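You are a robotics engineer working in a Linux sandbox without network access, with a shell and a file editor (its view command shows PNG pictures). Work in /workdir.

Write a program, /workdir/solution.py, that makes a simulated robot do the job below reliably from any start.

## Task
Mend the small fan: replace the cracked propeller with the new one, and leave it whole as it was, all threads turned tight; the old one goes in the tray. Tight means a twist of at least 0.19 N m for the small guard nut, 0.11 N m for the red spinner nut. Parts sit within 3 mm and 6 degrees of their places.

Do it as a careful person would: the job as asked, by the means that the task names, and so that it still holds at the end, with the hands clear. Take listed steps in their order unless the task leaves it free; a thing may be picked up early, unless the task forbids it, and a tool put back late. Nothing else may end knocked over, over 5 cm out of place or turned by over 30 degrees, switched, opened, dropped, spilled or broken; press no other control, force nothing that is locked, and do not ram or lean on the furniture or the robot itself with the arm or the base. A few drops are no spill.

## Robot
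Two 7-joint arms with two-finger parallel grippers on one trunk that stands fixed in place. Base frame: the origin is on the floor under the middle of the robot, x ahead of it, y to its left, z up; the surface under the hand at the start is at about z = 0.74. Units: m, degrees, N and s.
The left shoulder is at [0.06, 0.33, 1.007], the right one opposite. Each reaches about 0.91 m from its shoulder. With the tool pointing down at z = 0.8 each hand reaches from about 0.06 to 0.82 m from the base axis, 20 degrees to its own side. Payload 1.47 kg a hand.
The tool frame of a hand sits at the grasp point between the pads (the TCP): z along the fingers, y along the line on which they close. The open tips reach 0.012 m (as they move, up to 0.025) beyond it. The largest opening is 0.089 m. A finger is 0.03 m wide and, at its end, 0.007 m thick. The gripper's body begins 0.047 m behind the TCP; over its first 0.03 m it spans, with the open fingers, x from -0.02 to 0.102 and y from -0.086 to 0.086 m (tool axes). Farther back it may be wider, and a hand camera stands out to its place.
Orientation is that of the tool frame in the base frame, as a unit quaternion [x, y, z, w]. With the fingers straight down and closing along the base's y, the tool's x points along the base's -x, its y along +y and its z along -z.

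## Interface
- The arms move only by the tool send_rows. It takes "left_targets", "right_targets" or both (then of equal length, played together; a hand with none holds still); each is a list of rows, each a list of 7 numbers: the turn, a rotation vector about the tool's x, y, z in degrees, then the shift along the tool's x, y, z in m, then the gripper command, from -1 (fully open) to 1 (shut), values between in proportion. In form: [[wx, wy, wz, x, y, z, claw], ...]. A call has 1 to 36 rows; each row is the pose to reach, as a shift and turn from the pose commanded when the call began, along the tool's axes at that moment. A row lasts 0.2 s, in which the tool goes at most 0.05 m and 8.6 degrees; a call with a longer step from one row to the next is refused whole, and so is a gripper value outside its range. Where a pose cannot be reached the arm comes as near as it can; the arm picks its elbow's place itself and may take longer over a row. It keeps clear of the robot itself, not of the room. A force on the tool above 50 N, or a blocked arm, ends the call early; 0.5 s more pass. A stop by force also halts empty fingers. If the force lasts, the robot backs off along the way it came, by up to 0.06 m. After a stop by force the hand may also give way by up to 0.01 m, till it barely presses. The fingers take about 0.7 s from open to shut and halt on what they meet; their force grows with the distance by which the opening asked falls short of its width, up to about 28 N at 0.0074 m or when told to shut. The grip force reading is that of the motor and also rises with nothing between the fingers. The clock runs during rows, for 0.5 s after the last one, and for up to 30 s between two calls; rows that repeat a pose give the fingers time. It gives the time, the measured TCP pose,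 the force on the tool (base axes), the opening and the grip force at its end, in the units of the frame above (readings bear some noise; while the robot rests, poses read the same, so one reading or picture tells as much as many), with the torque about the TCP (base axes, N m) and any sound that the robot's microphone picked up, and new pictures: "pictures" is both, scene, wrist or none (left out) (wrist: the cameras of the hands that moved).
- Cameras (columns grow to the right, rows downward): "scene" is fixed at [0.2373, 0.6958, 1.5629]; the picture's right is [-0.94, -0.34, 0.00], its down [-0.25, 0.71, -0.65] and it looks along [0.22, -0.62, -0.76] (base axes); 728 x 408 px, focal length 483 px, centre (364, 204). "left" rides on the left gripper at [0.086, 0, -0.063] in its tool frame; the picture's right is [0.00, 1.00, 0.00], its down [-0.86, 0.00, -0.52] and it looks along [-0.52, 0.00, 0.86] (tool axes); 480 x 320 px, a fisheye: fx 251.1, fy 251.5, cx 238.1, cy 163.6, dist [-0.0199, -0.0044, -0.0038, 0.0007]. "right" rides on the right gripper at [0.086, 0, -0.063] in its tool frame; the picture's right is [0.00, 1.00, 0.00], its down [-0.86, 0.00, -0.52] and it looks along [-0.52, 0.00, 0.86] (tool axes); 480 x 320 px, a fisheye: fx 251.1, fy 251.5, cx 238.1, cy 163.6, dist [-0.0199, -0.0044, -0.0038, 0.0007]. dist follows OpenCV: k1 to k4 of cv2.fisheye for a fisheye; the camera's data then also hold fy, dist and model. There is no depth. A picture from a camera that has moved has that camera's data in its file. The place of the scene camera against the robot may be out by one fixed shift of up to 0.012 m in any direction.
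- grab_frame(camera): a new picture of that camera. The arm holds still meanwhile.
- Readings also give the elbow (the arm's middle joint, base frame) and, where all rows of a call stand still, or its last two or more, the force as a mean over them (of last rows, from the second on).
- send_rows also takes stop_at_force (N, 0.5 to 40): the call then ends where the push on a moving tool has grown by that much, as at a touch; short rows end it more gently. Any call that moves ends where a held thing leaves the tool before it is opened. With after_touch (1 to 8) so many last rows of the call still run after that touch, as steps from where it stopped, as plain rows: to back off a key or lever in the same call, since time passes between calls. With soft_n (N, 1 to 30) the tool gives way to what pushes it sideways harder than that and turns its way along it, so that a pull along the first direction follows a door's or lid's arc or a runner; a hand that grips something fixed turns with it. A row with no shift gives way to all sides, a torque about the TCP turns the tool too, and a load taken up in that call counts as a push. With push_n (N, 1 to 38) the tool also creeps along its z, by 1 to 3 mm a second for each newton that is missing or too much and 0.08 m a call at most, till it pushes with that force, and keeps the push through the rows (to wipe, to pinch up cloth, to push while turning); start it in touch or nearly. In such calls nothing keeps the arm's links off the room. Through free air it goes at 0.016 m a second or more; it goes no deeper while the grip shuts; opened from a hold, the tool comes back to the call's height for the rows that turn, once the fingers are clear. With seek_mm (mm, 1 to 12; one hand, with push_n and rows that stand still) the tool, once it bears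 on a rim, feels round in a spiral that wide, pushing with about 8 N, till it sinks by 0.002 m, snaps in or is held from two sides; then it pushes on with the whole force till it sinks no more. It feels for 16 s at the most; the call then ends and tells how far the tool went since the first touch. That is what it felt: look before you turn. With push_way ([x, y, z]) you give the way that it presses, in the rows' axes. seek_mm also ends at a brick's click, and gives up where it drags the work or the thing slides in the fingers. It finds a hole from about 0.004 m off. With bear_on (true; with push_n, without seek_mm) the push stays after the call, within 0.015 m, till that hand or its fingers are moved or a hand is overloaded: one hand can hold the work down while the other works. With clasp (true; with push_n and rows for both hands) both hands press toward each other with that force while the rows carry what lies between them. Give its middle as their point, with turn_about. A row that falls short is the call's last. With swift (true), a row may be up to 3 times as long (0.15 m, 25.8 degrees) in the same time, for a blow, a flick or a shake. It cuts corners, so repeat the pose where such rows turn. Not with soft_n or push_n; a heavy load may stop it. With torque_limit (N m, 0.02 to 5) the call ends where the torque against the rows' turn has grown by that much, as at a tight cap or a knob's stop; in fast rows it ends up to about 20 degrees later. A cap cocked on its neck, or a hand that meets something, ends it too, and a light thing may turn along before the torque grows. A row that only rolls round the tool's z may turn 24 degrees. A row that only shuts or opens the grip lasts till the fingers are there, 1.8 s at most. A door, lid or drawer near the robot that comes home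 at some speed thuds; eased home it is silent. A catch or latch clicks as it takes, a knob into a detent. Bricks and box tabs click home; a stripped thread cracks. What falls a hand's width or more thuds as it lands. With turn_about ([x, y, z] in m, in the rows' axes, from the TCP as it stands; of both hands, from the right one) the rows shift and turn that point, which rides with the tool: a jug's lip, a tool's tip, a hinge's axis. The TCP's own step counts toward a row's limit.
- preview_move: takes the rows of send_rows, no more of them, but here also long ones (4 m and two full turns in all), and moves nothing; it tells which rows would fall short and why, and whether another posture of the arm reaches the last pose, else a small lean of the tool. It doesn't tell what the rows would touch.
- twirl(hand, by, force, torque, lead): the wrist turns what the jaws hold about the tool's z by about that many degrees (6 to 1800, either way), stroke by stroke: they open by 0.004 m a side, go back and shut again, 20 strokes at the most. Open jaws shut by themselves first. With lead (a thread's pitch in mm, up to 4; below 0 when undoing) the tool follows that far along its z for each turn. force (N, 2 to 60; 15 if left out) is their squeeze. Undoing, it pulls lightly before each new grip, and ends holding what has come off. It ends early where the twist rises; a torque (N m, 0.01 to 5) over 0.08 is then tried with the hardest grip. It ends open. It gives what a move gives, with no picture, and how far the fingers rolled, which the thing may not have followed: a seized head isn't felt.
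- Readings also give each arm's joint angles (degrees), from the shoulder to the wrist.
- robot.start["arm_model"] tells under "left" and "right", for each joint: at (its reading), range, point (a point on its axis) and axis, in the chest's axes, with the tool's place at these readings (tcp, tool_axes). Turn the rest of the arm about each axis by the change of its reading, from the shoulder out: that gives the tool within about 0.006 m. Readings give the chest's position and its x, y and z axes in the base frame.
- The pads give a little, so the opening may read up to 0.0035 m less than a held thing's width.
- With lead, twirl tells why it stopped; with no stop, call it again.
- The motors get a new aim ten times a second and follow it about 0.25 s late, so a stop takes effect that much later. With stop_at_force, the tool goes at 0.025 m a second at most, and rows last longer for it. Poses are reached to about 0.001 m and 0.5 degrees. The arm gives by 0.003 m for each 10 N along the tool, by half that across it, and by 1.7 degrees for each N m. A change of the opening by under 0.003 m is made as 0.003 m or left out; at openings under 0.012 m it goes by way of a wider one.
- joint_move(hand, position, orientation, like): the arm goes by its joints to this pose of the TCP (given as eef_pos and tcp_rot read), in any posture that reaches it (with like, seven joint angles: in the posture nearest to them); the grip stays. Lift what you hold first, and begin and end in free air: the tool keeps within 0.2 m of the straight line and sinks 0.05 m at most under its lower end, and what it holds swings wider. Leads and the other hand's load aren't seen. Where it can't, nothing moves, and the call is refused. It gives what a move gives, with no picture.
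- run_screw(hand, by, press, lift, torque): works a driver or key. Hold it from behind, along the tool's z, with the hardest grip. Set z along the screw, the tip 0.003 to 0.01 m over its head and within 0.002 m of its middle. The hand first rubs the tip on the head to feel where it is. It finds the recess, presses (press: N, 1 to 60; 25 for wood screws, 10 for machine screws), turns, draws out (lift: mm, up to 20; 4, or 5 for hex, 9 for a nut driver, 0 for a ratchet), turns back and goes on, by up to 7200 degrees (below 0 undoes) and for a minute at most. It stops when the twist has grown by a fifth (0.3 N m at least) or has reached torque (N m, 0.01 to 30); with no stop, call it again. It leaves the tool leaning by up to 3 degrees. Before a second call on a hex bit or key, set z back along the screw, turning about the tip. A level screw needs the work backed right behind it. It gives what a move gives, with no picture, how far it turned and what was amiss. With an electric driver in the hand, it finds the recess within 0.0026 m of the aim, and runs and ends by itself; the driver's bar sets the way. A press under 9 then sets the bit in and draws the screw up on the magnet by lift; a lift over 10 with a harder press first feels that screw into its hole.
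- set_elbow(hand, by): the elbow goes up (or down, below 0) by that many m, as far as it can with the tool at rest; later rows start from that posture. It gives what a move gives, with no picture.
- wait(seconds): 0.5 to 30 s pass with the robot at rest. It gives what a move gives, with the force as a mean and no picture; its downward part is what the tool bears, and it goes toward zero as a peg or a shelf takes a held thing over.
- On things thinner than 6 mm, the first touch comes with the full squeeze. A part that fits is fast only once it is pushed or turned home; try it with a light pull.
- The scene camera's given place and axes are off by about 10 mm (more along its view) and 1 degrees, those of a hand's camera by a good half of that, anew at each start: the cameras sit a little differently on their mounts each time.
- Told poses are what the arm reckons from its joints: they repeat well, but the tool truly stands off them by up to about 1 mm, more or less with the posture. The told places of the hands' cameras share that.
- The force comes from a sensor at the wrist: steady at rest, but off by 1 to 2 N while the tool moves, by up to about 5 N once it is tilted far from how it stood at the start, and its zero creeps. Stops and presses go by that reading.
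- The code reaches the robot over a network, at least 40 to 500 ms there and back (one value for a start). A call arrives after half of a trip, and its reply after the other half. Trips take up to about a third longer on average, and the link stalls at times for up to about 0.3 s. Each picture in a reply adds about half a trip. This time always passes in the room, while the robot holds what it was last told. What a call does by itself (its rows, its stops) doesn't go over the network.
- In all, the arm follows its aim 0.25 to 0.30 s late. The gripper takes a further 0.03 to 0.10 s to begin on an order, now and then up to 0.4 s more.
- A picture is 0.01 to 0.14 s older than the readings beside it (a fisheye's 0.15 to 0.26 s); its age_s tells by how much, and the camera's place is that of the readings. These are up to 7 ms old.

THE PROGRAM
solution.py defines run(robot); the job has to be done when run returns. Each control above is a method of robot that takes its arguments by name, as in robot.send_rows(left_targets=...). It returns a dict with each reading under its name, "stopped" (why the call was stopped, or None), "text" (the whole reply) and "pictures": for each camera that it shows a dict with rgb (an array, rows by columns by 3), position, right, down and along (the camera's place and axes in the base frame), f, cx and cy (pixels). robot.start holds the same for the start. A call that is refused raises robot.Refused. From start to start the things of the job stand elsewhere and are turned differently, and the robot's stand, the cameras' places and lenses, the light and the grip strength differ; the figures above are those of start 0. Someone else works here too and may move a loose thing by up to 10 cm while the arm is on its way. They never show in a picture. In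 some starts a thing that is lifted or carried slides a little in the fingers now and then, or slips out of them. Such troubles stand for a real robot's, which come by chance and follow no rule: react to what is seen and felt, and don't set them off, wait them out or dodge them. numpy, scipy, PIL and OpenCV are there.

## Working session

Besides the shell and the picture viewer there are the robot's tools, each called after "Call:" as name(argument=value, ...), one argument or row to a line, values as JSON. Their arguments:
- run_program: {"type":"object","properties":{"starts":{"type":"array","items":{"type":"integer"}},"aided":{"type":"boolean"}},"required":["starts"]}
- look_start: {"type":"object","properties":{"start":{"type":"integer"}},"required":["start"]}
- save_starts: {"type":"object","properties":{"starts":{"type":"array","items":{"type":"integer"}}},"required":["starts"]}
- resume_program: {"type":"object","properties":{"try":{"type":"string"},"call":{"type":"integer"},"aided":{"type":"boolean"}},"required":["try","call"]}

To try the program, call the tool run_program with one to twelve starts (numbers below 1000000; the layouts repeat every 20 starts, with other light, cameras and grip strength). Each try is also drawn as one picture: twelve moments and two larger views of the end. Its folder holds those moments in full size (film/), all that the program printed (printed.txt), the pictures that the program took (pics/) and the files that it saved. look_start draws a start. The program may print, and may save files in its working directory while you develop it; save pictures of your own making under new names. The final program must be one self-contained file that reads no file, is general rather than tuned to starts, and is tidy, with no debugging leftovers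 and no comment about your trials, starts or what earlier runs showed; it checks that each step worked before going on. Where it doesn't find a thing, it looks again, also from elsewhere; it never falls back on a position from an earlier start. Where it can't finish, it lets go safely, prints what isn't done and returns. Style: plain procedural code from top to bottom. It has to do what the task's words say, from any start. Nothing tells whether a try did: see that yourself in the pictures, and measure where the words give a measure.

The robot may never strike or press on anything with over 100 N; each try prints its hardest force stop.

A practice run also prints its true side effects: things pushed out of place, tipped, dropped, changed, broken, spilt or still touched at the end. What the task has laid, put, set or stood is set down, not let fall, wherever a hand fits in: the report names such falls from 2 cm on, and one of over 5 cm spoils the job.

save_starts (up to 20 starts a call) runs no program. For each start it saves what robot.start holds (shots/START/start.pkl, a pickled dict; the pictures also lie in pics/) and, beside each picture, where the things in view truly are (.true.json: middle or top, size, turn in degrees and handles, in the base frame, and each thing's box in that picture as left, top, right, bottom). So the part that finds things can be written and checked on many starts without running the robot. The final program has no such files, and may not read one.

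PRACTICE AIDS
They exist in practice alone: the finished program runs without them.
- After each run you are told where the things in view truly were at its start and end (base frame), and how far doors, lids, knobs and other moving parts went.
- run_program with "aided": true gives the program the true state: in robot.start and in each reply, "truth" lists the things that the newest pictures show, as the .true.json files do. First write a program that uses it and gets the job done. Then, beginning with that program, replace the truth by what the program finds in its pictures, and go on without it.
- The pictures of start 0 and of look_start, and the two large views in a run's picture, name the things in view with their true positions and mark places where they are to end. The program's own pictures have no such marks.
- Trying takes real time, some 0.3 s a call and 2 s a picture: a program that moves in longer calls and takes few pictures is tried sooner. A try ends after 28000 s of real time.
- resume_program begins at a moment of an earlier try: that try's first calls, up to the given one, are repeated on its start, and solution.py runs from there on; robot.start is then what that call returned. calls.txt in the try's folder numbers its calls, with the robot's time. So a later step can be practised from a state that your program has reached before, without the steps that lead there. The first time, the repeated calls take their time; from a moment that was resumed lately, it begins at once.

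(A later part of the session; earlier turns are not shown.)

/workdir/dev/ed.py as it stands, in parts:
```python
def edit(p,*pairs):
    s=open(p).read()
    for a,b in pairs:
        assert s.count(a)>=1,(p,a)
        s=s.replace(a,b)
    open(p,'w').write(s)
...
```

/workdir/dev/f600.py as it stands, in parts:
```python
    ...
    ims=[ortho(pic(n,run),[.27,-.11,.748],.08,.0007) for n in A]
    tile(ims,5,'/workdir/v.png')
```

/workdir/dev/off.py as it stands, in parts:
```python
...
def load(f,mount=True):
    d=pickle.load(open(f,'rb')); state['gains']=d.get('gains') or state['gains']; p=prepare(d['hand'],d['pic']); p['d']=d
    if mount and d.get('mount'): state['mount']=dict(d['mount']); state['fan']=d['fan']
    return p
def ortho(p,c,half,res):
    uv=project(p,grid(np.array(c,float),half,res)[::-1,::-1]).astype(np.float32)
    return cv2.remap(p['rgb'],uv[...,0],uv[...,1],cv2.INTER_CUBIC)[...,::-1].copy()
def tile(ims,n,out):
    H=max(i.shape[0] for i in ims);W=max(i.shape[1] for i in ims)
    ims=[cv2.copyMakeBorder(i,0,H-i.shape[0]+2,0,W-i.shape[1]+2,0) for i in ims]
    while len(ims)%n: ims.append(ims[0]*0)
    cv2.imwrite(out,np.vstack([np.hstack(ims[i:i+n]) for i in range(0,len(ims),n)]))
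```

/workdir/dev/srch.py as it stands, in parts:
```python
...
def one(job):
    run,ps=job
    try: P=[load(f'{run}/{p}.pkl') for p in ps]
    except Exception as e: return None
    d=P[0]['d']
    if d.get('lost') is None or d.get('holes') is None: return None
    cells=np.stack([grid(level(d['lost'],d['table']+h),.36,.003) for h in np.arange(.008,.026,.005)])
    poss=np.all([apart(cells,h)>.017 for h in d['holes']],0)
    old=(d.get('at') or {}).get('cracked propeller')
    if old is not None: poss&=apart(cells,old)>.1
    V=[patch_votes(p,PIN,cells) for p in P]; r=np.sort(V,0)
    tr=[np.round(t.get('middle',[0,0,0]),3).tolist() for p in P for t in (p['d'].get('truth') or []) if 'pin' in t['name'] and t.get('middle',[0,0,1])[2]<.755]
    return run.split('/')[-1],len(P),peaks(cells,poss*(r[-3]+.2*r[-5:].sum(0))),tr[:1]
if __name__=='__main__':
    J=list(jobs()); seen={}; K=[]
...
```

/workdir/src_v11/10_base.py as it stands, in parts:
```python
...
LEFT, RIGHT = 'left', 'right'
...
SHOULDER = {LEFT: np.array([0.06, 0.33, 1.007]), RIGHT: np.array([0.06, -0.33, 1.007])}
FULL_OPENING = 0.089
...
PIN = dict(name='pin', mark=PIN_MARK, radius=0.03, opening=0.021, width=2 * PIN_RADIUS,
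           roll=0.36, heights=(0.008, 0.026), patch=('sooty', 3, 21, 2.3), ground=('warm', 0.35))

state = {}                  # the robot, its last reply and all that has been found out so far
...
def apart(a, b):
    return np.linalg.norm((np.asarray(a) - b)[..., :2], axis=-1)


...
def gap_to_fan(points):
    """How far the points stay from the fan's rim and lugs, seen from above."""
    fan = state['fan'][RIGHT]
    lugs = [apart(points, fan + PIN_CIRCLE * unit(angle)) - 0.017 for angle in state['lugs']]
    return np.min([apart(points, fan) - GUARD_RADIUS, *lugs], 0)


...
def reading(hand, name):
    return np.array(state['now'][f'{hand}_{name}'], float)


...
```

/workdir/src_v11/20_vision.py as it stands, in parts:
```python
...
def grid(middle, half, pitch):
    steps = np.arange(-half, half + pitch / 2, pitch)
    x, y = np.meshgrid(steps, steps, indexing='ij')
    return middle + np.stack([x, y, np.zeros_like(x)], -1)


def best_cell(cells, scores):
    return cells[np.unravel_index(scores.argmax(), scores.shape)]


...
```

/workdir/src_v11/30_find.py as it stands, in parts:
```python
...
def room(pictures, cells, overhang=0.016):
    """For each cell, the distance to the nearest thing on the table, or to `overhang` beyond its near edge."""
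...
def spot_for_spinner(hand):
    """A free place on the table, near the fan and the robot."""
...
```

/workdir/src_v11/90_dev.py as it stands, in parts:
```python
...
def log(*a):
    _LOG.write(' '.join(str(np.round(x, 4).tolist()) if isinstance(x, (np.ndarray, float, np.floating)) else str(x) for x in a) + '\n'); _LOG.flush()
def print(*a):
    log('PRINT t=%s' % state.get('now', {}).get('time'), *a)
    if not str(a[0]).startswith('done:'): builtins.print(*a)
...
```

```bash
cd /workdir/dev && sed -n '1,22p' ../src/30_find.py && sed -n '/^def locate_spinner/,/^def locate_guard/p;/^def spot_for_guard/,/^def spot_for_spinner/p' ../src/30_find.py | head -70; sed -n '/^def spot_for_turning/,/^def lie_of/p' ../src/60_fallen.py; cat > sp5.py <<'EOF'
from off import *
import re
def data():
    out={}
    for f in sorted(glob.glob('/workdir/runs/04*/log.txt')):
        run=os.path.dirname(f); ps=re.findall(r'pic (p\d+) right \S*spot_for_spinner/survey',open(f).read())[:2]
        if len(ps)==2: out[int(run.split('start')[1])%20]=(run,ps)
    return out
if __name__=='__main__':
    ims=[]
    for k,(run,ps) in sorted(data().items()):
        P=[load(f'{run}/{p}.pkl') for p in ps]; d=P[0]['d']
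        state.update(lugs=d['lugs'],holes=d['holes'],table=d['table']); hand=RIGHT; fan=state['fan'][hand]
        cells=grid(fan+[0,-0.25,0.008],0.3,0.004)
        space=np.minimum(room(P,cells),apart(cells,state['holes'][1])-0.05)
        old=best_cell(cells,np.minimum(space,0.06)+np.minimum(gap_to_fan(cells),0.1)-0.1*apart(cells,fan+[-0.15,0,0]))
        off=cells-fan
        sc=np.minimum(space,0.055)+np.minimum(gap_to_fan(cells),0.09)-0.08*apart(cells,fan+[0.03,0,0])-np.maximum(0,apart(cells,SHOULDER[hand])-0.66)+0.1*np.minimum(off[...,0],-0.05)
        new=best_cell(cells,sc); i=np.unravel_index(sc.argmax(),sc.shape)
        print(k,fan[:2].round(2),'old',(old-fan)[:2].round(3),'new',(new-fan)[:2].round(3),'space',space[i].round(3),'gap',gap_to_fan(new).round(3),'reach',apart(new,SHOULDER[hand]).round(2))
        c=fan+[0,-.25,.008]; im=ortho(P[0],c,.3,.002); im2=ortho(P[1],c,.3,.002); im=np.where(im.sum(2,keepdims=True)>0,im,im2)
        im[cv2.resize((space>.055).astype(np.uint8)[::-1,::-1],im.shape[1::-1])>0]//=np.uint8([1,1,2])
        for q,col in ((old,(0,0,255)),(new,(0,255,0))):
            cv2.circle(im,(int(150-(q[1]-c[1])/.002),int(150-(q[0]-c[0])/.002)),7,col,-1)
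        cv2.putText(im,str(k),(5,20),0,.7,(0,255,255),2); ims.append(im)
    tile(ims,5,'/workdir/v.png')
EOF
python sp5.py
```

```text
# ---------------------------------------------------------------- the fan and the cameras

def badge_scores(picture, tops):
    """How much each place looks like the badge: a plain, pale green disc in a white ring."""
    circle = unit(np.arange(0, 360, 30))
    disc, ring = (tops[..., None, :] + radius * circle for radius in (0.008, BADGE_RADIUS + 0.004))
    white = (np.abs(sample(picture, 'green', ring) + 0.08) < 0.2) & (sample(picture, 'warm', ring) < 0.5)
    plain = np.ptp(sample(picture, 'pale', disc), axis=-1) < 0.15
    return contrast(picture, ('pale', BADGE_MARK[1]), tops, 0.004).clip(0) * white.mean(-1) ** 2 * plain


def find_fan(hand):
    """Roughly, the green badge on the front guard: the place on which two pictures agree."""
    z = state['table'] + BADGE_TOP
    tops = grid(np.array([0.52, -0.02, z]), 0.24, 0.003)
    pictures = [prepare(side, state['robot'].start['pictures'][side]) for side in (LEFT, RIGHT)]
    scores = [badge_scores(picture, tops) for picture in pictures]
    for x, y, wound in ((0.50, -0.12, 60), (0.48, 0.05, 45), (0.52, -0.10, 130), (0.40, -0.22, 40)):
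        spot = np.array([x, y, z + 0.18])
        travel(hand, spot, down(facing_at(hand, spot, wound)), hold=2)
        scores.append(badge_scores(look(hand), tops))
        agreed = np.sort([cv2.dilate(score, np.ones((7, 7))) for score in scores], 0)[-2]
def locate_spinner(hand):
    """The top of the spinner nut, at or near the place where it was left."""
    around = state['at'][SPINNER['name']]
    for picture in views_round(hand, around):
        top = find_round(picture, SPINNER_MARK, around, 0.14)
        if top is not None:
            return top
    raise Trouble('the spinner nut was not found')


def spot_for_guard(hand):
def spot_for_guard(hand):
    """The free place on the table with most room for the guard's rim and tabs."""
    """The free place on the table with most room for the guard's rim and tabs."""
    fan = state['fan'][hand]
    fan = state['fan'][hand]
    cells = grid(fan + [0, 0.38, 0.018], 0.39, 0.004)
    cells = grid(fan + [0, 0.38, 0.018], 0.39, 0.004)
    space = np.minimum(room(list(survey(hand)), cells, 0.028), gap_to_fan(cells))
    space = np.minimum(room(list(survey(hand)), cells, 0.028), gap_to_fan(cells))
    gaps = [space - GUARD_RADIUS]
    gaps = [space - GUARD_RADIUS]
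    for angle in state['lugs']:
    for angle in state['lugs']:
        tab = np.round(-0.131 * unit(angle)[:2] / 0.004).astype(int)
        tab = np.round(-0.131 * unit(angle)[:2] / 0.004).astype(int)
        gaps.append(np.roll(space, tab, (0, 1)) - 0.009)
        gaps.append(np.roll(space, tab, (0, 1)) - 0.009)
    gap = np.where(apart(cells, SHOULDER[hand]) < 0.64, np.min(gaps, 0), -1)
    gap = np.where(apart(cells, SHOULDER[hand]) < 0.64, np.min(gaps, 0), -1)
    return level(best_cell(cells, np.minimum(gap, 0.04) - 0.03 * apart(cells, fan)), fan[2])
    return level(best_cell(cells, np.minimum(gap, 0.04) - 0.03 * apart(cells, fan)), fan[2])




def spot_for_spinner(hand):
def spot_for_spinner(hand):
    """A free place on the table, near the fan and the robot."""
    fan = state['fan'][hand]
    cells = grid(fan + [0, -0.25, 0.008], 0.3, 0.004)
    space = np.minimum(room(list(survey(hand, (0, 1))), cells), apart(cells, state['holes'][1]) - 0.05)
    score = np.minimum(space, 0.06) + np.minimum(gap_to_fan(cells), 0.1) - 0.1 * apart(cells, fan + [-0.15, 0, 0])
    return level(best_cell(cells, score), fan[2])


def spot_in_tray(hand):
    """Where the hub goes and which way the camera and a blade face, with most room for blades and hand."""
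    middle = state['tray'][0] + up(TRAY_FLOOR)
    hubs = grid(middle, 0.024, 0.004).reshape(-1, 1, 3)
    best = -1, None, None
    for facing in np.arange(0, 360, 5.0):
        if abs(winding(hand, middle, facing) - 180) > 155:
            continue
        lobes = hubs + 0.043 * unit(facing + THIRDS)
        gaps = np.minimum(np.minimum(within_tray(lobes) - 0.002, gap_to_fan(lobes)).min(1) - 0.055,
                          hand_gap(hubs, facing))
        if gaps.max() > best[0]:
            best = gaps.max(), hubs[gaps.argmax(), 0], facing
    return best[1:]


def spot_for_turning():
    """A free place for the right hand to turn a small thing, and the way its fingers point when they lie low."""
    hand = work_with(RIGHT)
    fan = state['fan'][hand]
    state['tray'] = locate_tray(hand)
    cells = grid(fan + [0.05, -0.3, 0.008], 0.3, 0.004)
    space = room(list(survey(hand)), cells)[::4, ::4]
    spots = cells[::4, ::4]
    usable = (apart(spots, SHOULDER[hand]) > 0.27) & (apart(spots, SHOULDER[hand]) < 0.62)
    usable &= (space > 0.025) & (gap_to_fan(spots) > 0.07) & (within_tray(spots) < 0)
    best = -np.inf, None
    for spot, free in zip(spots[usable], space[usable]):
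        for facing in outward(hand, spot) + np.array([-90, -60, -35, 35, 60, 90]):
            body = np.vstack([down(facing, lean).apply(hand_points(0.04)) for lean in (LOW_LEAN, 0, LOW_LEAN - 90)])
            score = min(clearance(spot + up(0.018) + body).min(), 0.04) + min(free, 0.09)
            low = down(facing, LOW_LEAN)
            wrist = spot - low.apply([0, 0, WRIST])
            if (score > best[0] and np.abs(wrist[:2]).max() > 0.3 and can_hold(hand, spot, low)
                    and span(hand, spot, low) > LEAST_SPAN):
                best = score, (spot, facing)
    if best[1] is None:
        raise Trouble('there is no room to turn a fallen thing')
    print('done: turning spot', best[0], best[1][0] - fan, best[1][1])
    return best[1]


def lie_of(hand, thing, spot, facing):
0 [ 0.45 -0.07] old [-0.188 -0.11 ] new [ 0.144 -0.15 ] space 0.049 gap 0.088 reach 0.55
1 [0.51 0.03] old [-0.188 -0.11 ] new [ 0.004 -0.21 ] space 0.056 gap 0.09 reach 0.47
2 [0.55 0.08] old [-0.192 -0.114] new [-0.024 -0.378] space 0.056 gap 0.254 reach 0.47
3 [0.45 0.03] old [-0.188 -0.114] new [-0.012 -0.21 ] space 0.056 gap 0.09 reach 0.41
4 [ 0.55 -0.07] old [-0.188 -0.11 ] new [ 0.008 -0.21 ] space 0.058 gap 0.09 reach 0.51
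5 [0.55 0.03] old [-0.188 -0.106] new [-0.18 -0.11] space 0.056 gap 0.091 reach 0.4
6 [ 0.5  -0.02] old [ 0.076 -0.21 ] new [ 0.144 -0.154] space 0.056 gap 0.091 reach 0.61
7 [0.6  0.03] old [-0.188 -0.11 ] new [-0.064 -0.218] space 0.046 gap 0.092 reach 0.5
8 [0.56 0.03] old [-0.192 -0.102] new [-0.04  -0.238] space 0.056 gap 0.114 reach 0.47
9 [ 0.46 -0.07] old [-0.188 -0.114] new [-0.18 -0.11] space 0.057 gap 0.091 reach 0.26
10 [0.45 0.03] old [-0.172 -0.326] new [ 0.036 -0.398] space 0.056 gap 0.28 reach 0.43
11 [0.56 0.08] old [-0.188 -0.114] new [ 0.12  -0.174] space 0.06 gap 0.091 reach 0.66
12 [ 0.55 -0.02] old [-0.188 -0.106] new [-0.18 -0.11] space 0.057 gap 0.091 reach 0.37
13 [ 0.51 -0.02] old [-0.196 -0.098] new [ 0.   -0.21] space 0.056 gap 0.09 reach 0.46
14 [ 0.45 -0.12] old [-0.188 -0.106] new [ 0.148 -0.15 ] space 0.056 gap 0.091 reach 0.55
15 [0.6  0.03] old [-0.188 -0.106] new [-0.184 -0.102] space 0.06 gap 0.09 reach 0.44
16 [0.5  0.03] old [-0.188 -0.11 ] new [-0.18 -0.11] space 0.056 gap 0.091 reach 0.36
17 [0.51 0.03] old [-0.188 -0.114] new [-0.016 -0.21 ] space 0.056 gap 0.091 reach 0.45
18 [ 0.45 -0.02] old [-0.188 -0.106] new [-0.032 -0.226] space 0.056 gap 0.103 reach 0.37
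19 [ 0.51 -0.02] old [-0.188 -0.106] new [-0.18 -0.11] space 0.056 gap 0.091 reach 0.33
```

View /workdir/v.png

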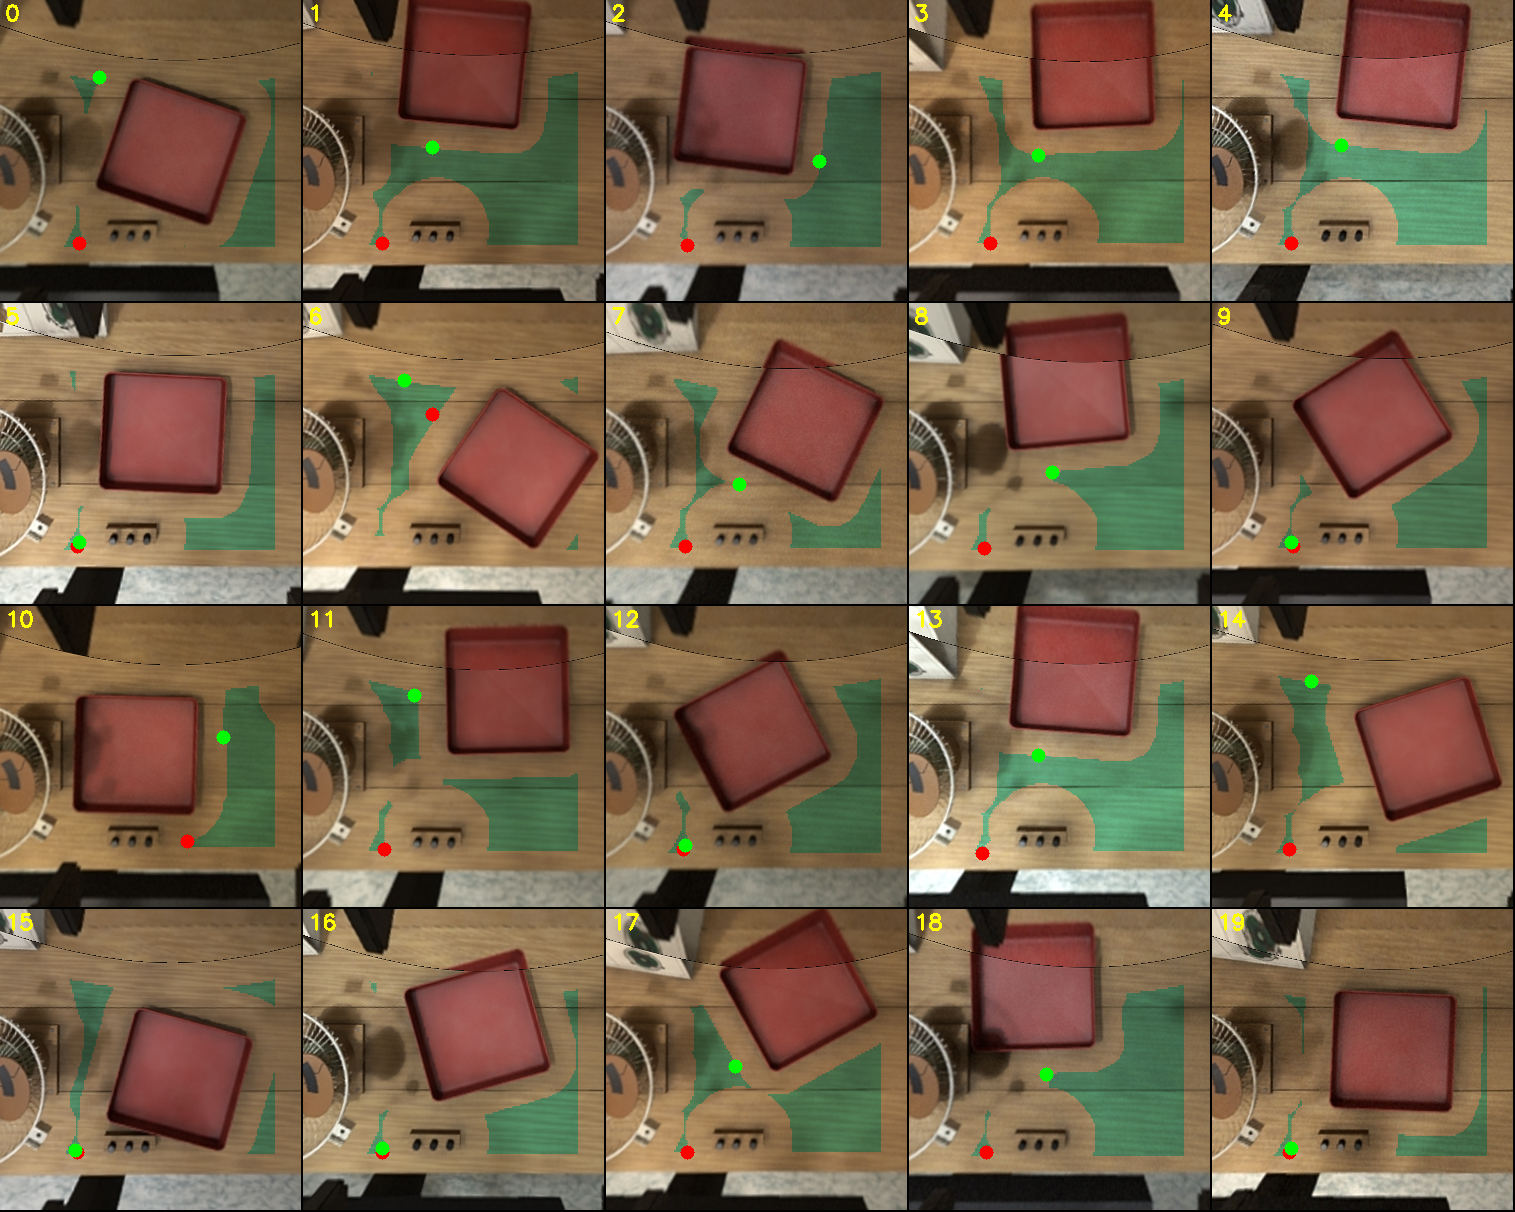

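```bash
cd /workdir && cat > /tmp/e_spot.py <<'EOF'
import sys; sys.path.insert(0,'/workdir/dev')
from ed import *
edit('/workdir/src/30_find.py',
 ('"""A free place on the table, near the fan and the robot."""','"""A free place beside the fan, if possible well back from the table\'s edge, as the nut can roll."""'),
 ("""    score = np.minimum(space, 0.06) + np.minimum(gap_to_fan(cells), 0.1) - 0.1 * apart(cells, fan + [-0.15, 0, 0])
""","""    score = np.minimum(space, 0.055) + np.minimum(gap_to_fan(cells), 0.09) - 0.05 * apart(cells, fan)
    score -= np.interp(cells[..., 0] - fan[0], [-0.3, -0.05, 0.07, 0.3], [0.04, 0, 0, 0.2])
    score -= np.maximum(0, apart(cells, SHOULDER[hand]) - 0.62)
"""))
edit('/workdir/src/10_base.py',("patch=('sooty', 3, 21, 2.3)","patch=('sooty', 3, 21, 1.8)"))
EOF
python /tmp/e_spot.py && cd dev && python - <<'EOF'
from sp5 import *
for k,(run,ps) in sorted(data().items()):
    P=[load(f'{run}/{p}.pkl') for p in ps]; d=P[0]['d']
    state.update(lugs=d['lugs'],holes=d['holes'],table=d['table']); ns['survey']=lambda h,o:P
    s=spot_for_spinner(RIGHT); fan=state['fan'][RIGHT]
    cells=grid(fan+[0,-0.25,0.008],0.3,0.004); sp=room(P,cells); i=np.unravel_index(apart(cells,s).argmin(),sp.shape)
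    print(k,(s-fan)[:2].round(3),'space %.3f gap %.3f reach %.2f'%(sp[i],gap_to_fan(s),apart(s,SHOULDER[RIGHT])))
EOF
grep -l "def inject" *.py; cat mk.sh build.sh; sed -n '1,40p' $(grep -l "def inject" *.py | tail -1)
```

```text
0 [-0.04  -0.462] space 0.056 gap 0.336 reach 0.41
1 [ 0.   -0.21] space 0.060 gap 0.090 reach 0.47
2 [-0.024 -0.378] space 0.056 gap 0.254 reach 0.47
3 [-0.012 -0.21 ] space 0.056 gap 0.090 reach 0.41
4 [ 0.   -0.21] space 0.066 gap 0.090 reach 0.50
5 [-0.044 -0.45 ] space 0.056 gap 0.324 reach 0.46
6 [ 0.06  -0.202] space 0.059 gap 0.091 reach 0.52
7 [-0.064 -0.222] space 0.047 gap 0.096 reach 0.50
8 [-0.04  -0.238] space 0.056 gap 0.114 reach 0.47
9 [-0.052 -0.394] space 0.056 gap 0.268 reach 0.37
10 [ 0.036 -0.398] space 0.056 gap 0.280 reach 0.43
11 [-0.048 -0.23 ] space 0.057 gap 0.104 reach 0.48
12 [-0.052 -0.418] space 0.056 gap 0.292 reach 0.46
13 [ 0.   -0.21] space 0.056 gap 0.090 reach 0.46
14 [-0.052 -0.214] space 0.054 gap 0.088 reach 0.34
15 [-0.044 -0.494] space 0.056 gap 0.368 reach 0.52
16 [-0.048 -0.482] space 0.057 gap 0.355 reach 0.42
17 [-0.016 -0.21 ] space 0.056 gap 0.091 reach 0.45
18 [-0.032 -0.226] space 0.056 gap 0.103 reach 0.37
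19 [ 0.   -0.49] space 0.056 gap 0.369 reach 0.48
x10.py
x11.py
x6.py
x7.py
#!/bin/bash
cat /workdir/dev/lib.py /workdir/dev/$1.py > /workdir/solution.py
#!/bin/bash
# build.sh final | dev [experiment]
cd /workdir
if [ "$1" = final ]; then cat src/[1-8]*.py | grep -v "print('done:" > solution.py
else cat src/[1-8]*.py ${2:+dev/$2.py} src/90_dev.py > solution.py; fi
python -m py_compile solution.py && wc -l solution.py


# ---- practice harness: drops things during their carries
STEPS = dict(park_pin=42, take_guard_off=32, take_spinner_off=22, take_old_propeller_off=30, fit_new_propeller=26, fit_spinner=24, fit_guard=26, fit_pin=34)
CHANCE = dict(park_pin=.7, take_guard_off=.5, take_spinner_off=.4, take_old_propeller_off=.6, fit_new_propeller=.6, fit_spinner=.6, fit_guard=.6, fit_pin=.4)
RANGE = {}
_inj = dict(left=None, rng=None, cool=False)
def inject(k, where):
    parts = [p for p in where.split('/') if p not in ('park_pins', 'fit_pins', 'discard_old_propeller')]
    if parts[0] not in STEPS:
        if parts[0].startswith('recover'): _inj['cool'] = True
        return False
    key = [a for a in k if a.endswith('_targets')][0]; hand = key[:-8]; rows = k[key]
    if _inj['rng'] is None: _inj['rng'] = np.random.default_rng(int(state['fan'][RIGHT][0] * 1e8))
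    held = rows[0][6] > .99 and 0.005 < reading(hand, 'opening') and 'set_fingers' not in parts
    if not held or 'stop_at_force' in k or 'withstands' in parts or 'feel_into' in parts or 'press' in parts:
        if 'set_fingers' in parts: _inj['left'] = None
        return False
    if _inj['left'] is None:
        redo = _inj['cool'] and parts[0].startswith('fit'); _inj['cool'] = False
        _inj['left'] = int(_inj['rng'].integers(*RANGE[parts[0]]) if parts[0] in RANGE else _inj['rng'].integers(4, STEPS[parts[0]] if _inj['rng'].random() < .3 else 18)) if _inj['rng'].random() < CHANCE[parts[0]] and not redo else 10 ** 6
    if _inj['left'] >= len(rows):
        _inj['left'] -= len(rows); return False
    n = _inj['left']; _inj['left'] = 10 ** 6
    rows = [list(r) for r in (rows + rows[-1:] * 3)[:n + 3]][:36]
    rows[n][6] = 1 - 2 * (float(reading(hand, 'opening')) + 0.012) / FULL_OPENING
    k[key] = rows
    if not parts[0].startswith('fit'): _inj['cool'] = False
    return True
_search = search
def search(thing, *a, **k):
    log('LOST', thing['name'], state['lost'] - state['fan'][RIGHT])
    seen = []
    def look_(hand, _look=look):
        p = _look(hand); seen.extend(state['truth'] or []); return p
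    old = look; globals()['look'] = look_
    try: p = _search(thing, *a, **k)
    except Trouble as e: p = None
    finally: globals()['look'] = old
    name = {'pin': 'guard pin'}.get(thing['name'], thing['name'])
```

```bash
cd /workdir && sed -n '40,60p' dev/x10.py; cat > dev/x13.py <<'EOF'


# ---- practice harness: drops the spinner nut during its carries
RANGE = dict(take_spinner_off=(7, 20), fit_spinner=(5, 18))
_inj = dict(left=None, rng=None, done=set())
def inject(k, where):
    parts = [p for p in where.split('/') if p not in ('fit_spinner_on_propeller',)]
    if parts[0] not in RANGE or parts[0] in _inj['done']: return False
    key = [a for a in k if a.endswith('_targets')][0]; hand = key[:-8]; rows = k[key]
    if _inj['rng'] is None: _inj['rng'] = np.random.default_rng(int(state['fan'][RIGHT][0] * 1e8))
    held = rows[0][6] > .99 and 0.005 < reading(hand, 'opening') and 'set_fingers' not in parts
    if not held or 'stop_at_force' in k or 'withstands' in parts or 'feel_into' in parts or 'press' in parts:
        if 'set_fingers' in parts: _inj['left'] = None
        return False
    if _inj['left'] is None: _inj['left'] = int(_inj['rng'].integers(*RANGE[parts[0]]))
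    if _inj['left'] >= len(rows):
        _inj['left'] -= len(rows); return False
    n = _inj['left']; _inj['done'].add(parts[0])
    rows = [list(r) for r in (rows + rows[-1:] * 3)[:n + 3]][:36]
    rows[n][6] = 1 - 2 * (float(reading(hand, 'opening')) + 0.012) / FULL_OPENING
    k[key] = rows
    return True
_search = search
def search(thing, *a, **k):
    log('PRINT LOST', thing['name'], state['lost'] - state['fan'][RIGHT])
    return _search(thing, *a, **k)
EOF
dev/build.sh dev x13
```

```text
    try: p = _search(thing, *a, **k)
    except Missing as e: p = None
    finally: globals()['look'] = old
    name = {'pin': 'guard pin'}.get(thing['name'], thing['name'])
    T = [t for t in seen if name in t['name'] and (thing is not PIN or t['tilt'] > 20 or (abs(t['centre'][2] - .757) > .002 and abs(t['centre'][2] - .876) > .002))]
    if not T and p is not None: log('SEARCH no truth', p); return p
    if not T: raise Missing('not in view')
    t = T[-1]; c = np.array(t['centre']); top = c + up({'front guard': .03, 'pin': 0, 'spinner nut': 0}.get(thing['name'], .017))
    log('SEARCH', thing['name'], 'true', c - level(state['fan'][RIGHT], .74), 'tilt', t['tilt'], 'err', None if p is None else p - top)
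    if p is None: raise Missing('not found')
    return p

def begin(robot):
    state.clear()
    state.update(robot=robot, now=robot.start, hand=RIGHT, table=NOMINAL_TABLE, fan={}, at={}, failed=[], fitted=False,
                 opening={LEFT: FULL_OPENING, RIGHT: FULL_OPENING}, mount={LEFT: np.zeros(6), RIGHT: np.zeros(6)}, gains={LEFT: np.ones(3), RIGHT: np.ones(3)})
    get_bearings()

DROPS = dict(park_pin=(-.02, .012), fit_pin=(-.02, .012))
def experiment(robot):
    begin(robot); park_pins(); fit_pins(); rest(state['hand'])
1957 solution.py
```

Call:
run_program(
  starts=[205,215,216,219,220,212,210,203],
  aided=true,
)

```text
start 205: the program ran to its end; ended at 669 s after 276 calls; force stops 0; side effects: none; picture: runs/052_start205/film.png
truly, at the start (base frame, m): new propeller middle [0.587, 0.399, 0.757], turned -84.0 degrees; small front guard middle [0.565, 0.03, 0.9], turned -90.0 degrees; small rear guard middle [0.565, 0.03, 0.855], turned -90.0 degrees; red spinner nut middle [0.555, 0.03, 0.9], turned -90.0 degrees; black guard pin middle [0.682, 0.03, 0.876], turned -90.0 degrees; black guard pin middle [0.491, 0.14, 0.876], turned -90.0 degrees; black guard pin middle [0.491, -0.08, 0.876], turned -90.0 degrees; cracked propeller middle [0.555, 0.02, 0.874], turned -90.0 degrees; guard scrap top [0.6, -0.248, 0.744], turned -93.0 degrees
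truly, at the end (base frame, m): new propeller middle [0.587, 0.399, 0.757], turned -84.0 degrees; small front guard middle [0.446, 0.276, 0.77], turned -90.0 degrees; small rear guard middle [0.565, 0.03, 0.855], turned -90.0 degrees; small guard nut middle [0.555, 0.03, 0.842], turned -90.0 degrees; black guard pin middle [0.394, -0.152, 0.757], turned 180.0 degrees; black guard pin middle [0.394, -0.186, 0.757], turned -122.0 degrees; black guard pin middle [0.394, -0.218, 0.757], turned -60.0 degrees; cracked propeller middle [0.586, -0.231, 0.764], turned 123.0 degrees; guard scrap top [0.6, -0.248, 0.744], turned -93.0 degrees; rubber cord bush middle [0.485, 0.72, 0.755], turned -90.0 degrees; red fibre washer middle [0.41, 0.78, 0.751], turned -90.0 degrees; yellow cross screwdriver middle [0.619, 0.725, 0.848], turned 83.0 degrees
the held thing slipped out; trying again
Stopped: the fallen spinner nut was not found. Not done: take the spinner nut off; lay the cracked propeller in the tray; tighten the guard nut; fit the new propeller; fit and tighten the spinner nut; fit the front guard; press the guard pins home.

start 215: the program ran to its end; ended at 1564 s after 613 calls; force stops 0; side effects: none; picture: runs/052_start215/film.png
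truly, at the start (base frame, m): new propeller middle [0.687, 0.223, 0.757], turned -95.0 degrees; small front guard middle [0.615, 0.03, 0.9], turned -90.0 degrees; small rear guard middle [0.615, 0.03, 0.855], turned -90.0 degrees; small guard nut middle [0.605, 0.03, 0.842], turned -90.0 degrees; red spinner nut middle [0.605, 0.03, 0.9], turned -90.0 degrees; black guard pin middle [0.732, 0.03, 0.876], turned -90.0 degrees; black guard pin middle [0.541, 0.14, 0.876], turned -90.0 degrees; black guard pin middle [0.542, -0.08, 0.876], turned -90.0 degrees; cracked propeller middle [0.605, 0.02, 0.874], turned -90.0 degrees; guard scrap top [0.574, -0.282, 0.744], turned -105.0 degrees
truly, at the end (base frame, m): new propeller middle [0.604, 0.02, 0.874], turned -96.0 degrees; small front guard middle [0.615, 0.031, 0.9], turned -90.0 degrees; small rear guard middle [0.615, 0.03, 0.855], turned -90.0 degrees; red spinner nut middle [0.605, 0.03, 0.9], turned -114.0 degrees; black guard pin middle [0.732, 0.03, 0.875], turned -89.0 degrees; black guard pin middle [0.541, 0.14, 0.875], turned -91.0 degrees; black guard pin middle [0.542, -0.08, 0.877], turned -87.0 degrees; cracked propeller middle [0.569, -0.272, 0.761], turned 92.0 degrees; guard scrap top [0.576, -0.282, 0.744], turned -105.0 degrees; rubber cord bush middle [0.535, 0.72, 0.755], turned -90.0 degrees; red fibre washer middle [0.46, 0.78, 0.751], turned -90.0 degrees
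the held thing slipped out; trying again
the held thing slipped out; trying again
The fan is mended.

start 216: the program ran to its end; ended at 1006 s after 418 calls; force stops 0; side effects: none; picture: runs/052_start216/film.png
truly, at the start (base frame, m): new propeller middle [0.481, 0.244, 0.757], turned -68.0 degrees; small front guard middle [0.515, 0.03, 0.9], turned -90.0 degrees; small rear guard middle [0.515, 0.03, 0.855], turned -90.0 degrees; small guard nut middle [0.505, 0.03, 0.842], turned -90.0 degrees; red spinner nut middle [0.505, 0.03, 0.9], turned -90.0 degrees; black guard pin middle [0.632, 0.03, 0.876], turned -90.0 degrees; black guard pin middle [0.441, 0.14, 0.876], turned -90.0 degrees; black guard pin middle [0.442, -0.08, 0.876], turned -90.0 degrees; cracked propeller middle [0.505, 0.02, 0.874], turned -90.0 degrees; guard scrap top [0.568, -0.268, 0.744], turned -74.0 degrees
truly, at the end (base frame, m): new propeller middle [0.481, 0.244, 0.757], turned -68.0 degrees; small front guard middle [0.424, 0.488, 0.77], turned -90.0 degrees; small rear guard middle [0.515, 0.03, 0.855], turned -90.0 degrees; small guard nut middle [0.505, 0.03, 0.842], turned -90.0 degrees; red spinner nut middle [0.481, -0.195, 0.753], turned -121.0 degrees; black guard pin middle [0.346, -0.152, 0.757], turned -154.0 degrees; black guard pin middle [0.346, -0.186, 0.757], turned -169.0 degrees; black guard pin middle [0.344, -0.218, 0.757], turned -59.0 degrees; cracked propeller middle [0.556, -0.284, 0.761], turned -108.0 degrees; guard scrap top [0.568, -0.268, 0.744], turned -74.0 degrees; yellow cross screwdriver middle [0.569, 0.725, 0.848], turned 83.0 degrees; rubber cord bush middle [0.435, 0.72, 0.755], turned -90.0 degrees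; red fibre washer middle [0.36, 0.78, 0.751], turned -90.0 degrees; grey pivot cap middle [0.435, 0.79, 0.747], turned -90.0 degrees
the held thing slipped out; trying again
the held thing slipped out; trying again
the held thing slipped out; trying again
Stopped: the fallen spinner nut was not found. Not done: take the spinner nut off; lay the cracked propeller in the tray; tighten the guard nut; fit the new propeller; fit and tighten the spinner nut; fit the front guard; press the guard pins home.

start 219: the program ran to its end; ended at 1646 s after 680 calls; force stops 0; side effects: none; picture: runs/052_start219/film.png
truly, at the start (base frame, m): new propeller middle [0.415, 0.291, 0.757], turned -84.0 degrees; small front guard middle [0.515, -0.02, 0.9], turned -90.0 degrees; small rear guard middle [0.515, -0.02, 0.855], turned -90.0 degrees; small guard nut middle [0.505, -0.02, 0.842], turned -90.0 degrees; red spinner nut middle [0.505, -0.02, 0.9], turned -90.0 degrees; black guard pin middle [0.632, -0.02, 0.876], turned -90.0 degrees; black guard pin middle [0.441, 0.09, 0.876], turned -90.0 degrees; black guard pin middle [0.442, -0.13, 0.876], turned -90.0 degrees; cracked propeller middle [0.505, -0.03, 0.874], turned -90.0 degrees; guard scrap top [0.527, -0.332, 0.744], turned -92.0 degrees
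truly, at the end (base frame, m): new propeller middle [0.504, -0.03, 0.874], turned -94.0 degrees; small front guard middle [0.515, -0.02, 0.9], turned -90.0 degrees; small rear guard middle [0.515, -0.02, 0.855], turned -90.0 degrees; small guard nut middle [0.505, -0.02, 0.842], turned -89.0 degrees; red spinner nut middle [0.505, -0.02, 0.9], turned -146.0 degrees; black guard pin middle [0.632, -0.02, 0.875], turned -88.0 degrees; black guard pin middle [0.441, 0.09, 0.875], turned -91.0 degrees; black guard pin middle [0.442, -0.13, 0.876], turned -90.0 degrees; cracked propeller middle [0.527, -0.336, 0.761], turned -174.0 degrees; guard scrap top [0.527, -0.332, 0.744], turned -92.0 degrees; yellow cross screwdriver middle [0.569, 0.675, 0.848], turned 83.0 degrees; rubber cord bush middle [0.435, 0.67, 0.755], turned -90.0 degrees; grey pivot cap middle [0.435, 0.74, 0.747], turned -90.0 degrees
the held thing slipped out; trying again
the held thing slipped out; trying again
The fan is mended.

start 220: the program ran to its end; ended at 1531 s after 619 calls; force stops 0; side effects: none; picture: runs/052_start220/film.png
truly, at the start (base frame, m): new propeller middle [0.4, 0.25, 0.757], turned -138.0 degrees; small front guard middle [0.465, -0.07, 0.9], turned -90.0 degrees; small rear guard middle [0.465, -0.07, 0.855], turned -90.0 degrees; small guard nut middle [0.455, -0.07, 0.842], turned -90.0 degrees; red spinner nut middle [0.455, -0.07, 0.9], turned -90.0 degrees; black guard pin middle [0.582, -0.07, 0.876], turned -90.0 degrees; black guard pin middle [0.391, 0.04, 0.876], turned -90.0 degrees; black guard pin middle [0.391, -0.18, 0.876], turned -90.0 degrees; cracked propeller middle [0.455, -0.08, 0.874], turned -90.0 degrees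; guard scrap top [0.458, -0.363, 0.744], turned -109.0 degrees; tray middle [0.458, -0.363, 0.755], turned -109.0 degrees
truly, at the end (base frame, m): new propeller middle [0.447, -0.064, 0.874], turned 146.0 degrees; small front guard middle [0.465, -0.07, 0.9], turned -90.0 degrees; small rear guard middle [0.465, -0.07, 0.855], turned -90.0 degrees; small guard nut middle [0.455, -0.07, 0.842], turned -88.0 degrees; red spinner nut middle [0.455, -0.07, 0.9], turned -11.0 degrees; black guard pin middle [0.582, -0.07, 0.875], turned -89.0 degrees; black guard pin middle [0.392, -0.18, 0.877], turned -89.0 degrees; cracked propeller middle [0.461, -0.366, 0.761], turned 161.0 degrees; guard scrap top [0.458, -0.363, 0.744], turned -109.0 degrees; yellow cross screwdriver middle [0.519, 0.625, 0.848], turned 83.0 degrees; rubber cord bush middle [0.385, 0.62, 0.755], turned -90.0 degrees; red fibre washer middle [0.31, 0.68, 0.751], turned -90.0 degrees; grey pivot cap middle [0.385, 0.69, 0.747], turned -90.0 degrees; pointer dial middle [0.465, 0.69, 0.751], turned -60.0 degrees; tray middle [0.458, -0.363, 0.755], turned -109.0 degrees; toothed tilt ring middle [0.32, 0.765, 0.744], turned -90.0 degrees
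the held thing slipped out; trying again
the held thing slipped out; trying again
The fan is mended.

start 212: the program ran to its end; ended at 1221 s after 461 calls; force stops 0; side effects: none; picture: runs/052_start212/film.png
truly, at the start (base frame, m): new propeller middle [0.543, 0.301, 0.757], turned -147.0 degrees; small front guard middle [0.565, -0.02, 0.9], turned -90.0 degrees; small rear guard middle [0.565, -0.02, 0.855], turned -90.0 degrees; small guard nut middle [0.555, -0.02, 0.842], turned -90.0 degrees; red spinner nut middle [0.555, -0.02, 0.9], turned -90.0 degrees; black guard pin middle [0.682, -0.02, 0.876], turned -90.0 degrees; black guard pin middle [0.491, 0.09, 0.876], turned -90.0 degrees; black guard pin middle [0.492, -0.13, 0.876], turned -90.0 degrees; cracked propeller middle [0.555, -0.03, 0.874], turned -90.0 degrees; guard scrap top [0.601, -0.266, 0.744], turned -62.0 degrees
truly, at the end (base frame, m): new propeller middle [0.543, 0.301, 0.757], turned -147.0 degrees; small front guard middle [0.455, 0.519, 0.77], turned -90.0 degrees; small rear guard middle [0.565, -0.02, 0.855], turned -90.0 degrees; small guard nut middle [0.555, -0.02, 0.842], turned -90.0 degrees; black guard pin middle [0.396, -0.266, 0.757], turned -60.0 degrees; cracked propeller middle [0.585, -0.266, 0.764], turned 143.0 degrees; guard scrap top [0.601, -0.266, 0.744], turned -62.0 degrees; rubber cord bush middle [0.485, 0.67, 0.755], turned -90.0 degrees; red fibre washer middle [0.41, 0.73, 0.751], turned -90.0 degrees; yellow cross screwdriver middle [0.619, 0.675, 0.848], turned 83.0 degrees; grey pivot cap middle [0.485, 0.74, 0.747], turned -90.0 degrees
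the held thing slipped out; trying again
the cracked propeller did not go down into the tray; trying again
the cracked propeller does not lie flat in the tray; trying again
the cracked propeller does not lie flat in the tray; trying again
the cracked propeller does not lie flat in the tray; trying again
Stopped: the fallen spinner nut was not found. Not done: take the spinner nut off; lay the cracked propeller in the tray; tighten the guard nut; fit the new propeller; fit and tighten the spinner nut; fit the front guard; press the guard pins home.

start 210: the program ran to its end; ended at 697 s after 266 calls; force stops 0; side effects: none; picture: runs/052_start210/film.png
truly, at the start (base frame, m): new propeller middle [0.436, 0.39, 0.757], turned 157.0 degrees; small front guard middle [0.465, 0.03, 0.9], turned -90.0 degrees; small rear guard middle [0.465, 0.03, 0.855], turned -90.0 degrees; small guard nut middle [0.455, 0.03, 0.842], turned -90.0 degrees; red spinner nut middle [0.455, 0.03, 0.9], turned -90.0 degrees; black guard pin middle [0.582, 0.03, 0.876], turned -90.0 degrees; black guard pin middle [0.391, 0.14, 0.876], turned -90.0 degrees; black guard pin middle [0.392, -0.08, 0.876], turned -90.0 degrees; cracked propeller middle [0.455, 0.02, 0.874], turned -90.0 degrees; guard scrap top [0.463, -0.192, 0.744], turned -91.0 degrees
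truly, at the end (base frame, m): new propeller middle [0.436, 0.39, 0.757], turned 157.0 degrees; small front guard middle [0.352, 0.585, 0.77], turned -90.0 degrees; small rear guard middle [0.465, 0.03, 0.855], turned -90.0 degrees; small guard nut middle [0.455, 0.03, 0.842], turned -90.0 degrees; red spinner nut middle [0.434, -0.122, 0.753], turned 49.0 degrees; black guard pin middle [0.296, -0.153, 0.757], turned -178.0 degrees; black guard pin middle [0.295, -0.185, 0.757], turned -121.0 degrees; black guard pin middle [0.296, -0.216, 0.757], turned -59.0 degrees; cracked propeller middle [0.477, -0.202, 0.761], turned -68.0 degrees; guard scrap top [0.463, -0.192, 0.744], turned -91.0 degrees; yellow cross screwdriver middle [0.519, 0.725, 0.848], turned 83.0 degrees; rubber cord bush middle [0.385, 0.72, 0.755], turned -90.0 degrees; red fibre washer middle [0.31, 0.78, 0.751], turned -90.0 degrees; grey pivot cap middle [0.385, 0.79, 0.747], turned -90.0 degrees
the held thing slipped out; trying again
Stopped: the fallen spinner nut was not found. Not done: take the spinner nut off; lay the cracked propeller in the tray; tighten the guard nut; fit the new propeller; fit and tighten the spinner nut; fit the front guard; press the guard pins home.

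start 203: the program ran to its end; ended at 1689 s after 653 calls; force stops 0; side effects: none; picture: runs/052_start203/film.png
truly, at the start (base frame, m): new propeller middle [0.42, 0.304, 0.757], turned -153.0 degrees; small front guard middle [0.465, 0.03, 0.9], turned -90.0 degrees; small rear guard middle [0.465, 0.03, 0.855], turned -90.0 degrees; red spinner nut middle [0.455, 0.03, 0.9], turned -90.0 degrees; black guard pin middle [0.582, 0.03, 0.876], turned -90.0 degrees; black guard pin middle [0.391, 0.14, 0.876], turned -90.0 degrees; black guard pin middle [0.392, -0.08, 0.876], turned -90.0 degrees; cracked propeller middle [0.455, 0.02, 0.874], turned -90.0 degrees; guard scrap top [0.615, -0.283, 0.744], turned -88.0 degrees
truly, at the end (base frame, m): new propeller middle [0.447, 0.036, 0.874], turned 147.0 degrees; small front guard middle [0.465, 0.03, 0.9], turned -90.0 degrees; small rear guard middle [0.465, 0.03, 0.855], turned -90.0 degrees; red spinner nut middle [0.455, 0.03, 0.9], turned 136.0 degrees; black guard pin middle [0.582, 0.03, 0.876], turned -84.0 degrees; black guard pin middle [0.391, 0.14, 0.876], turned -90.0 degrees; black guard pin middle [0.392, -0.08, 0.876], turned -89.0 degrees; cracked propeller middle [0.597, -0.272, 0.761], turned 148.0 degrees; guard scrap top [0.615, -0.283, 0.744], turned -88.0 degrees; yellow cross screwdriver middle [0.519, 0.725, 0.848], turned 83.0 degrees; rubber cord bush middle [0.385, 0.72, 0.755], turned -90.0 degrees; red fibre washer middle [0.31, 0.78, 0.751], turned -90.0 degrees; grey pivot cap middle [0.385, 0.79, 0.747], turned -90.0 degrees
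the held thing slipped out; trying again
the held thing slipped out; trying again
The fan is mended.
```

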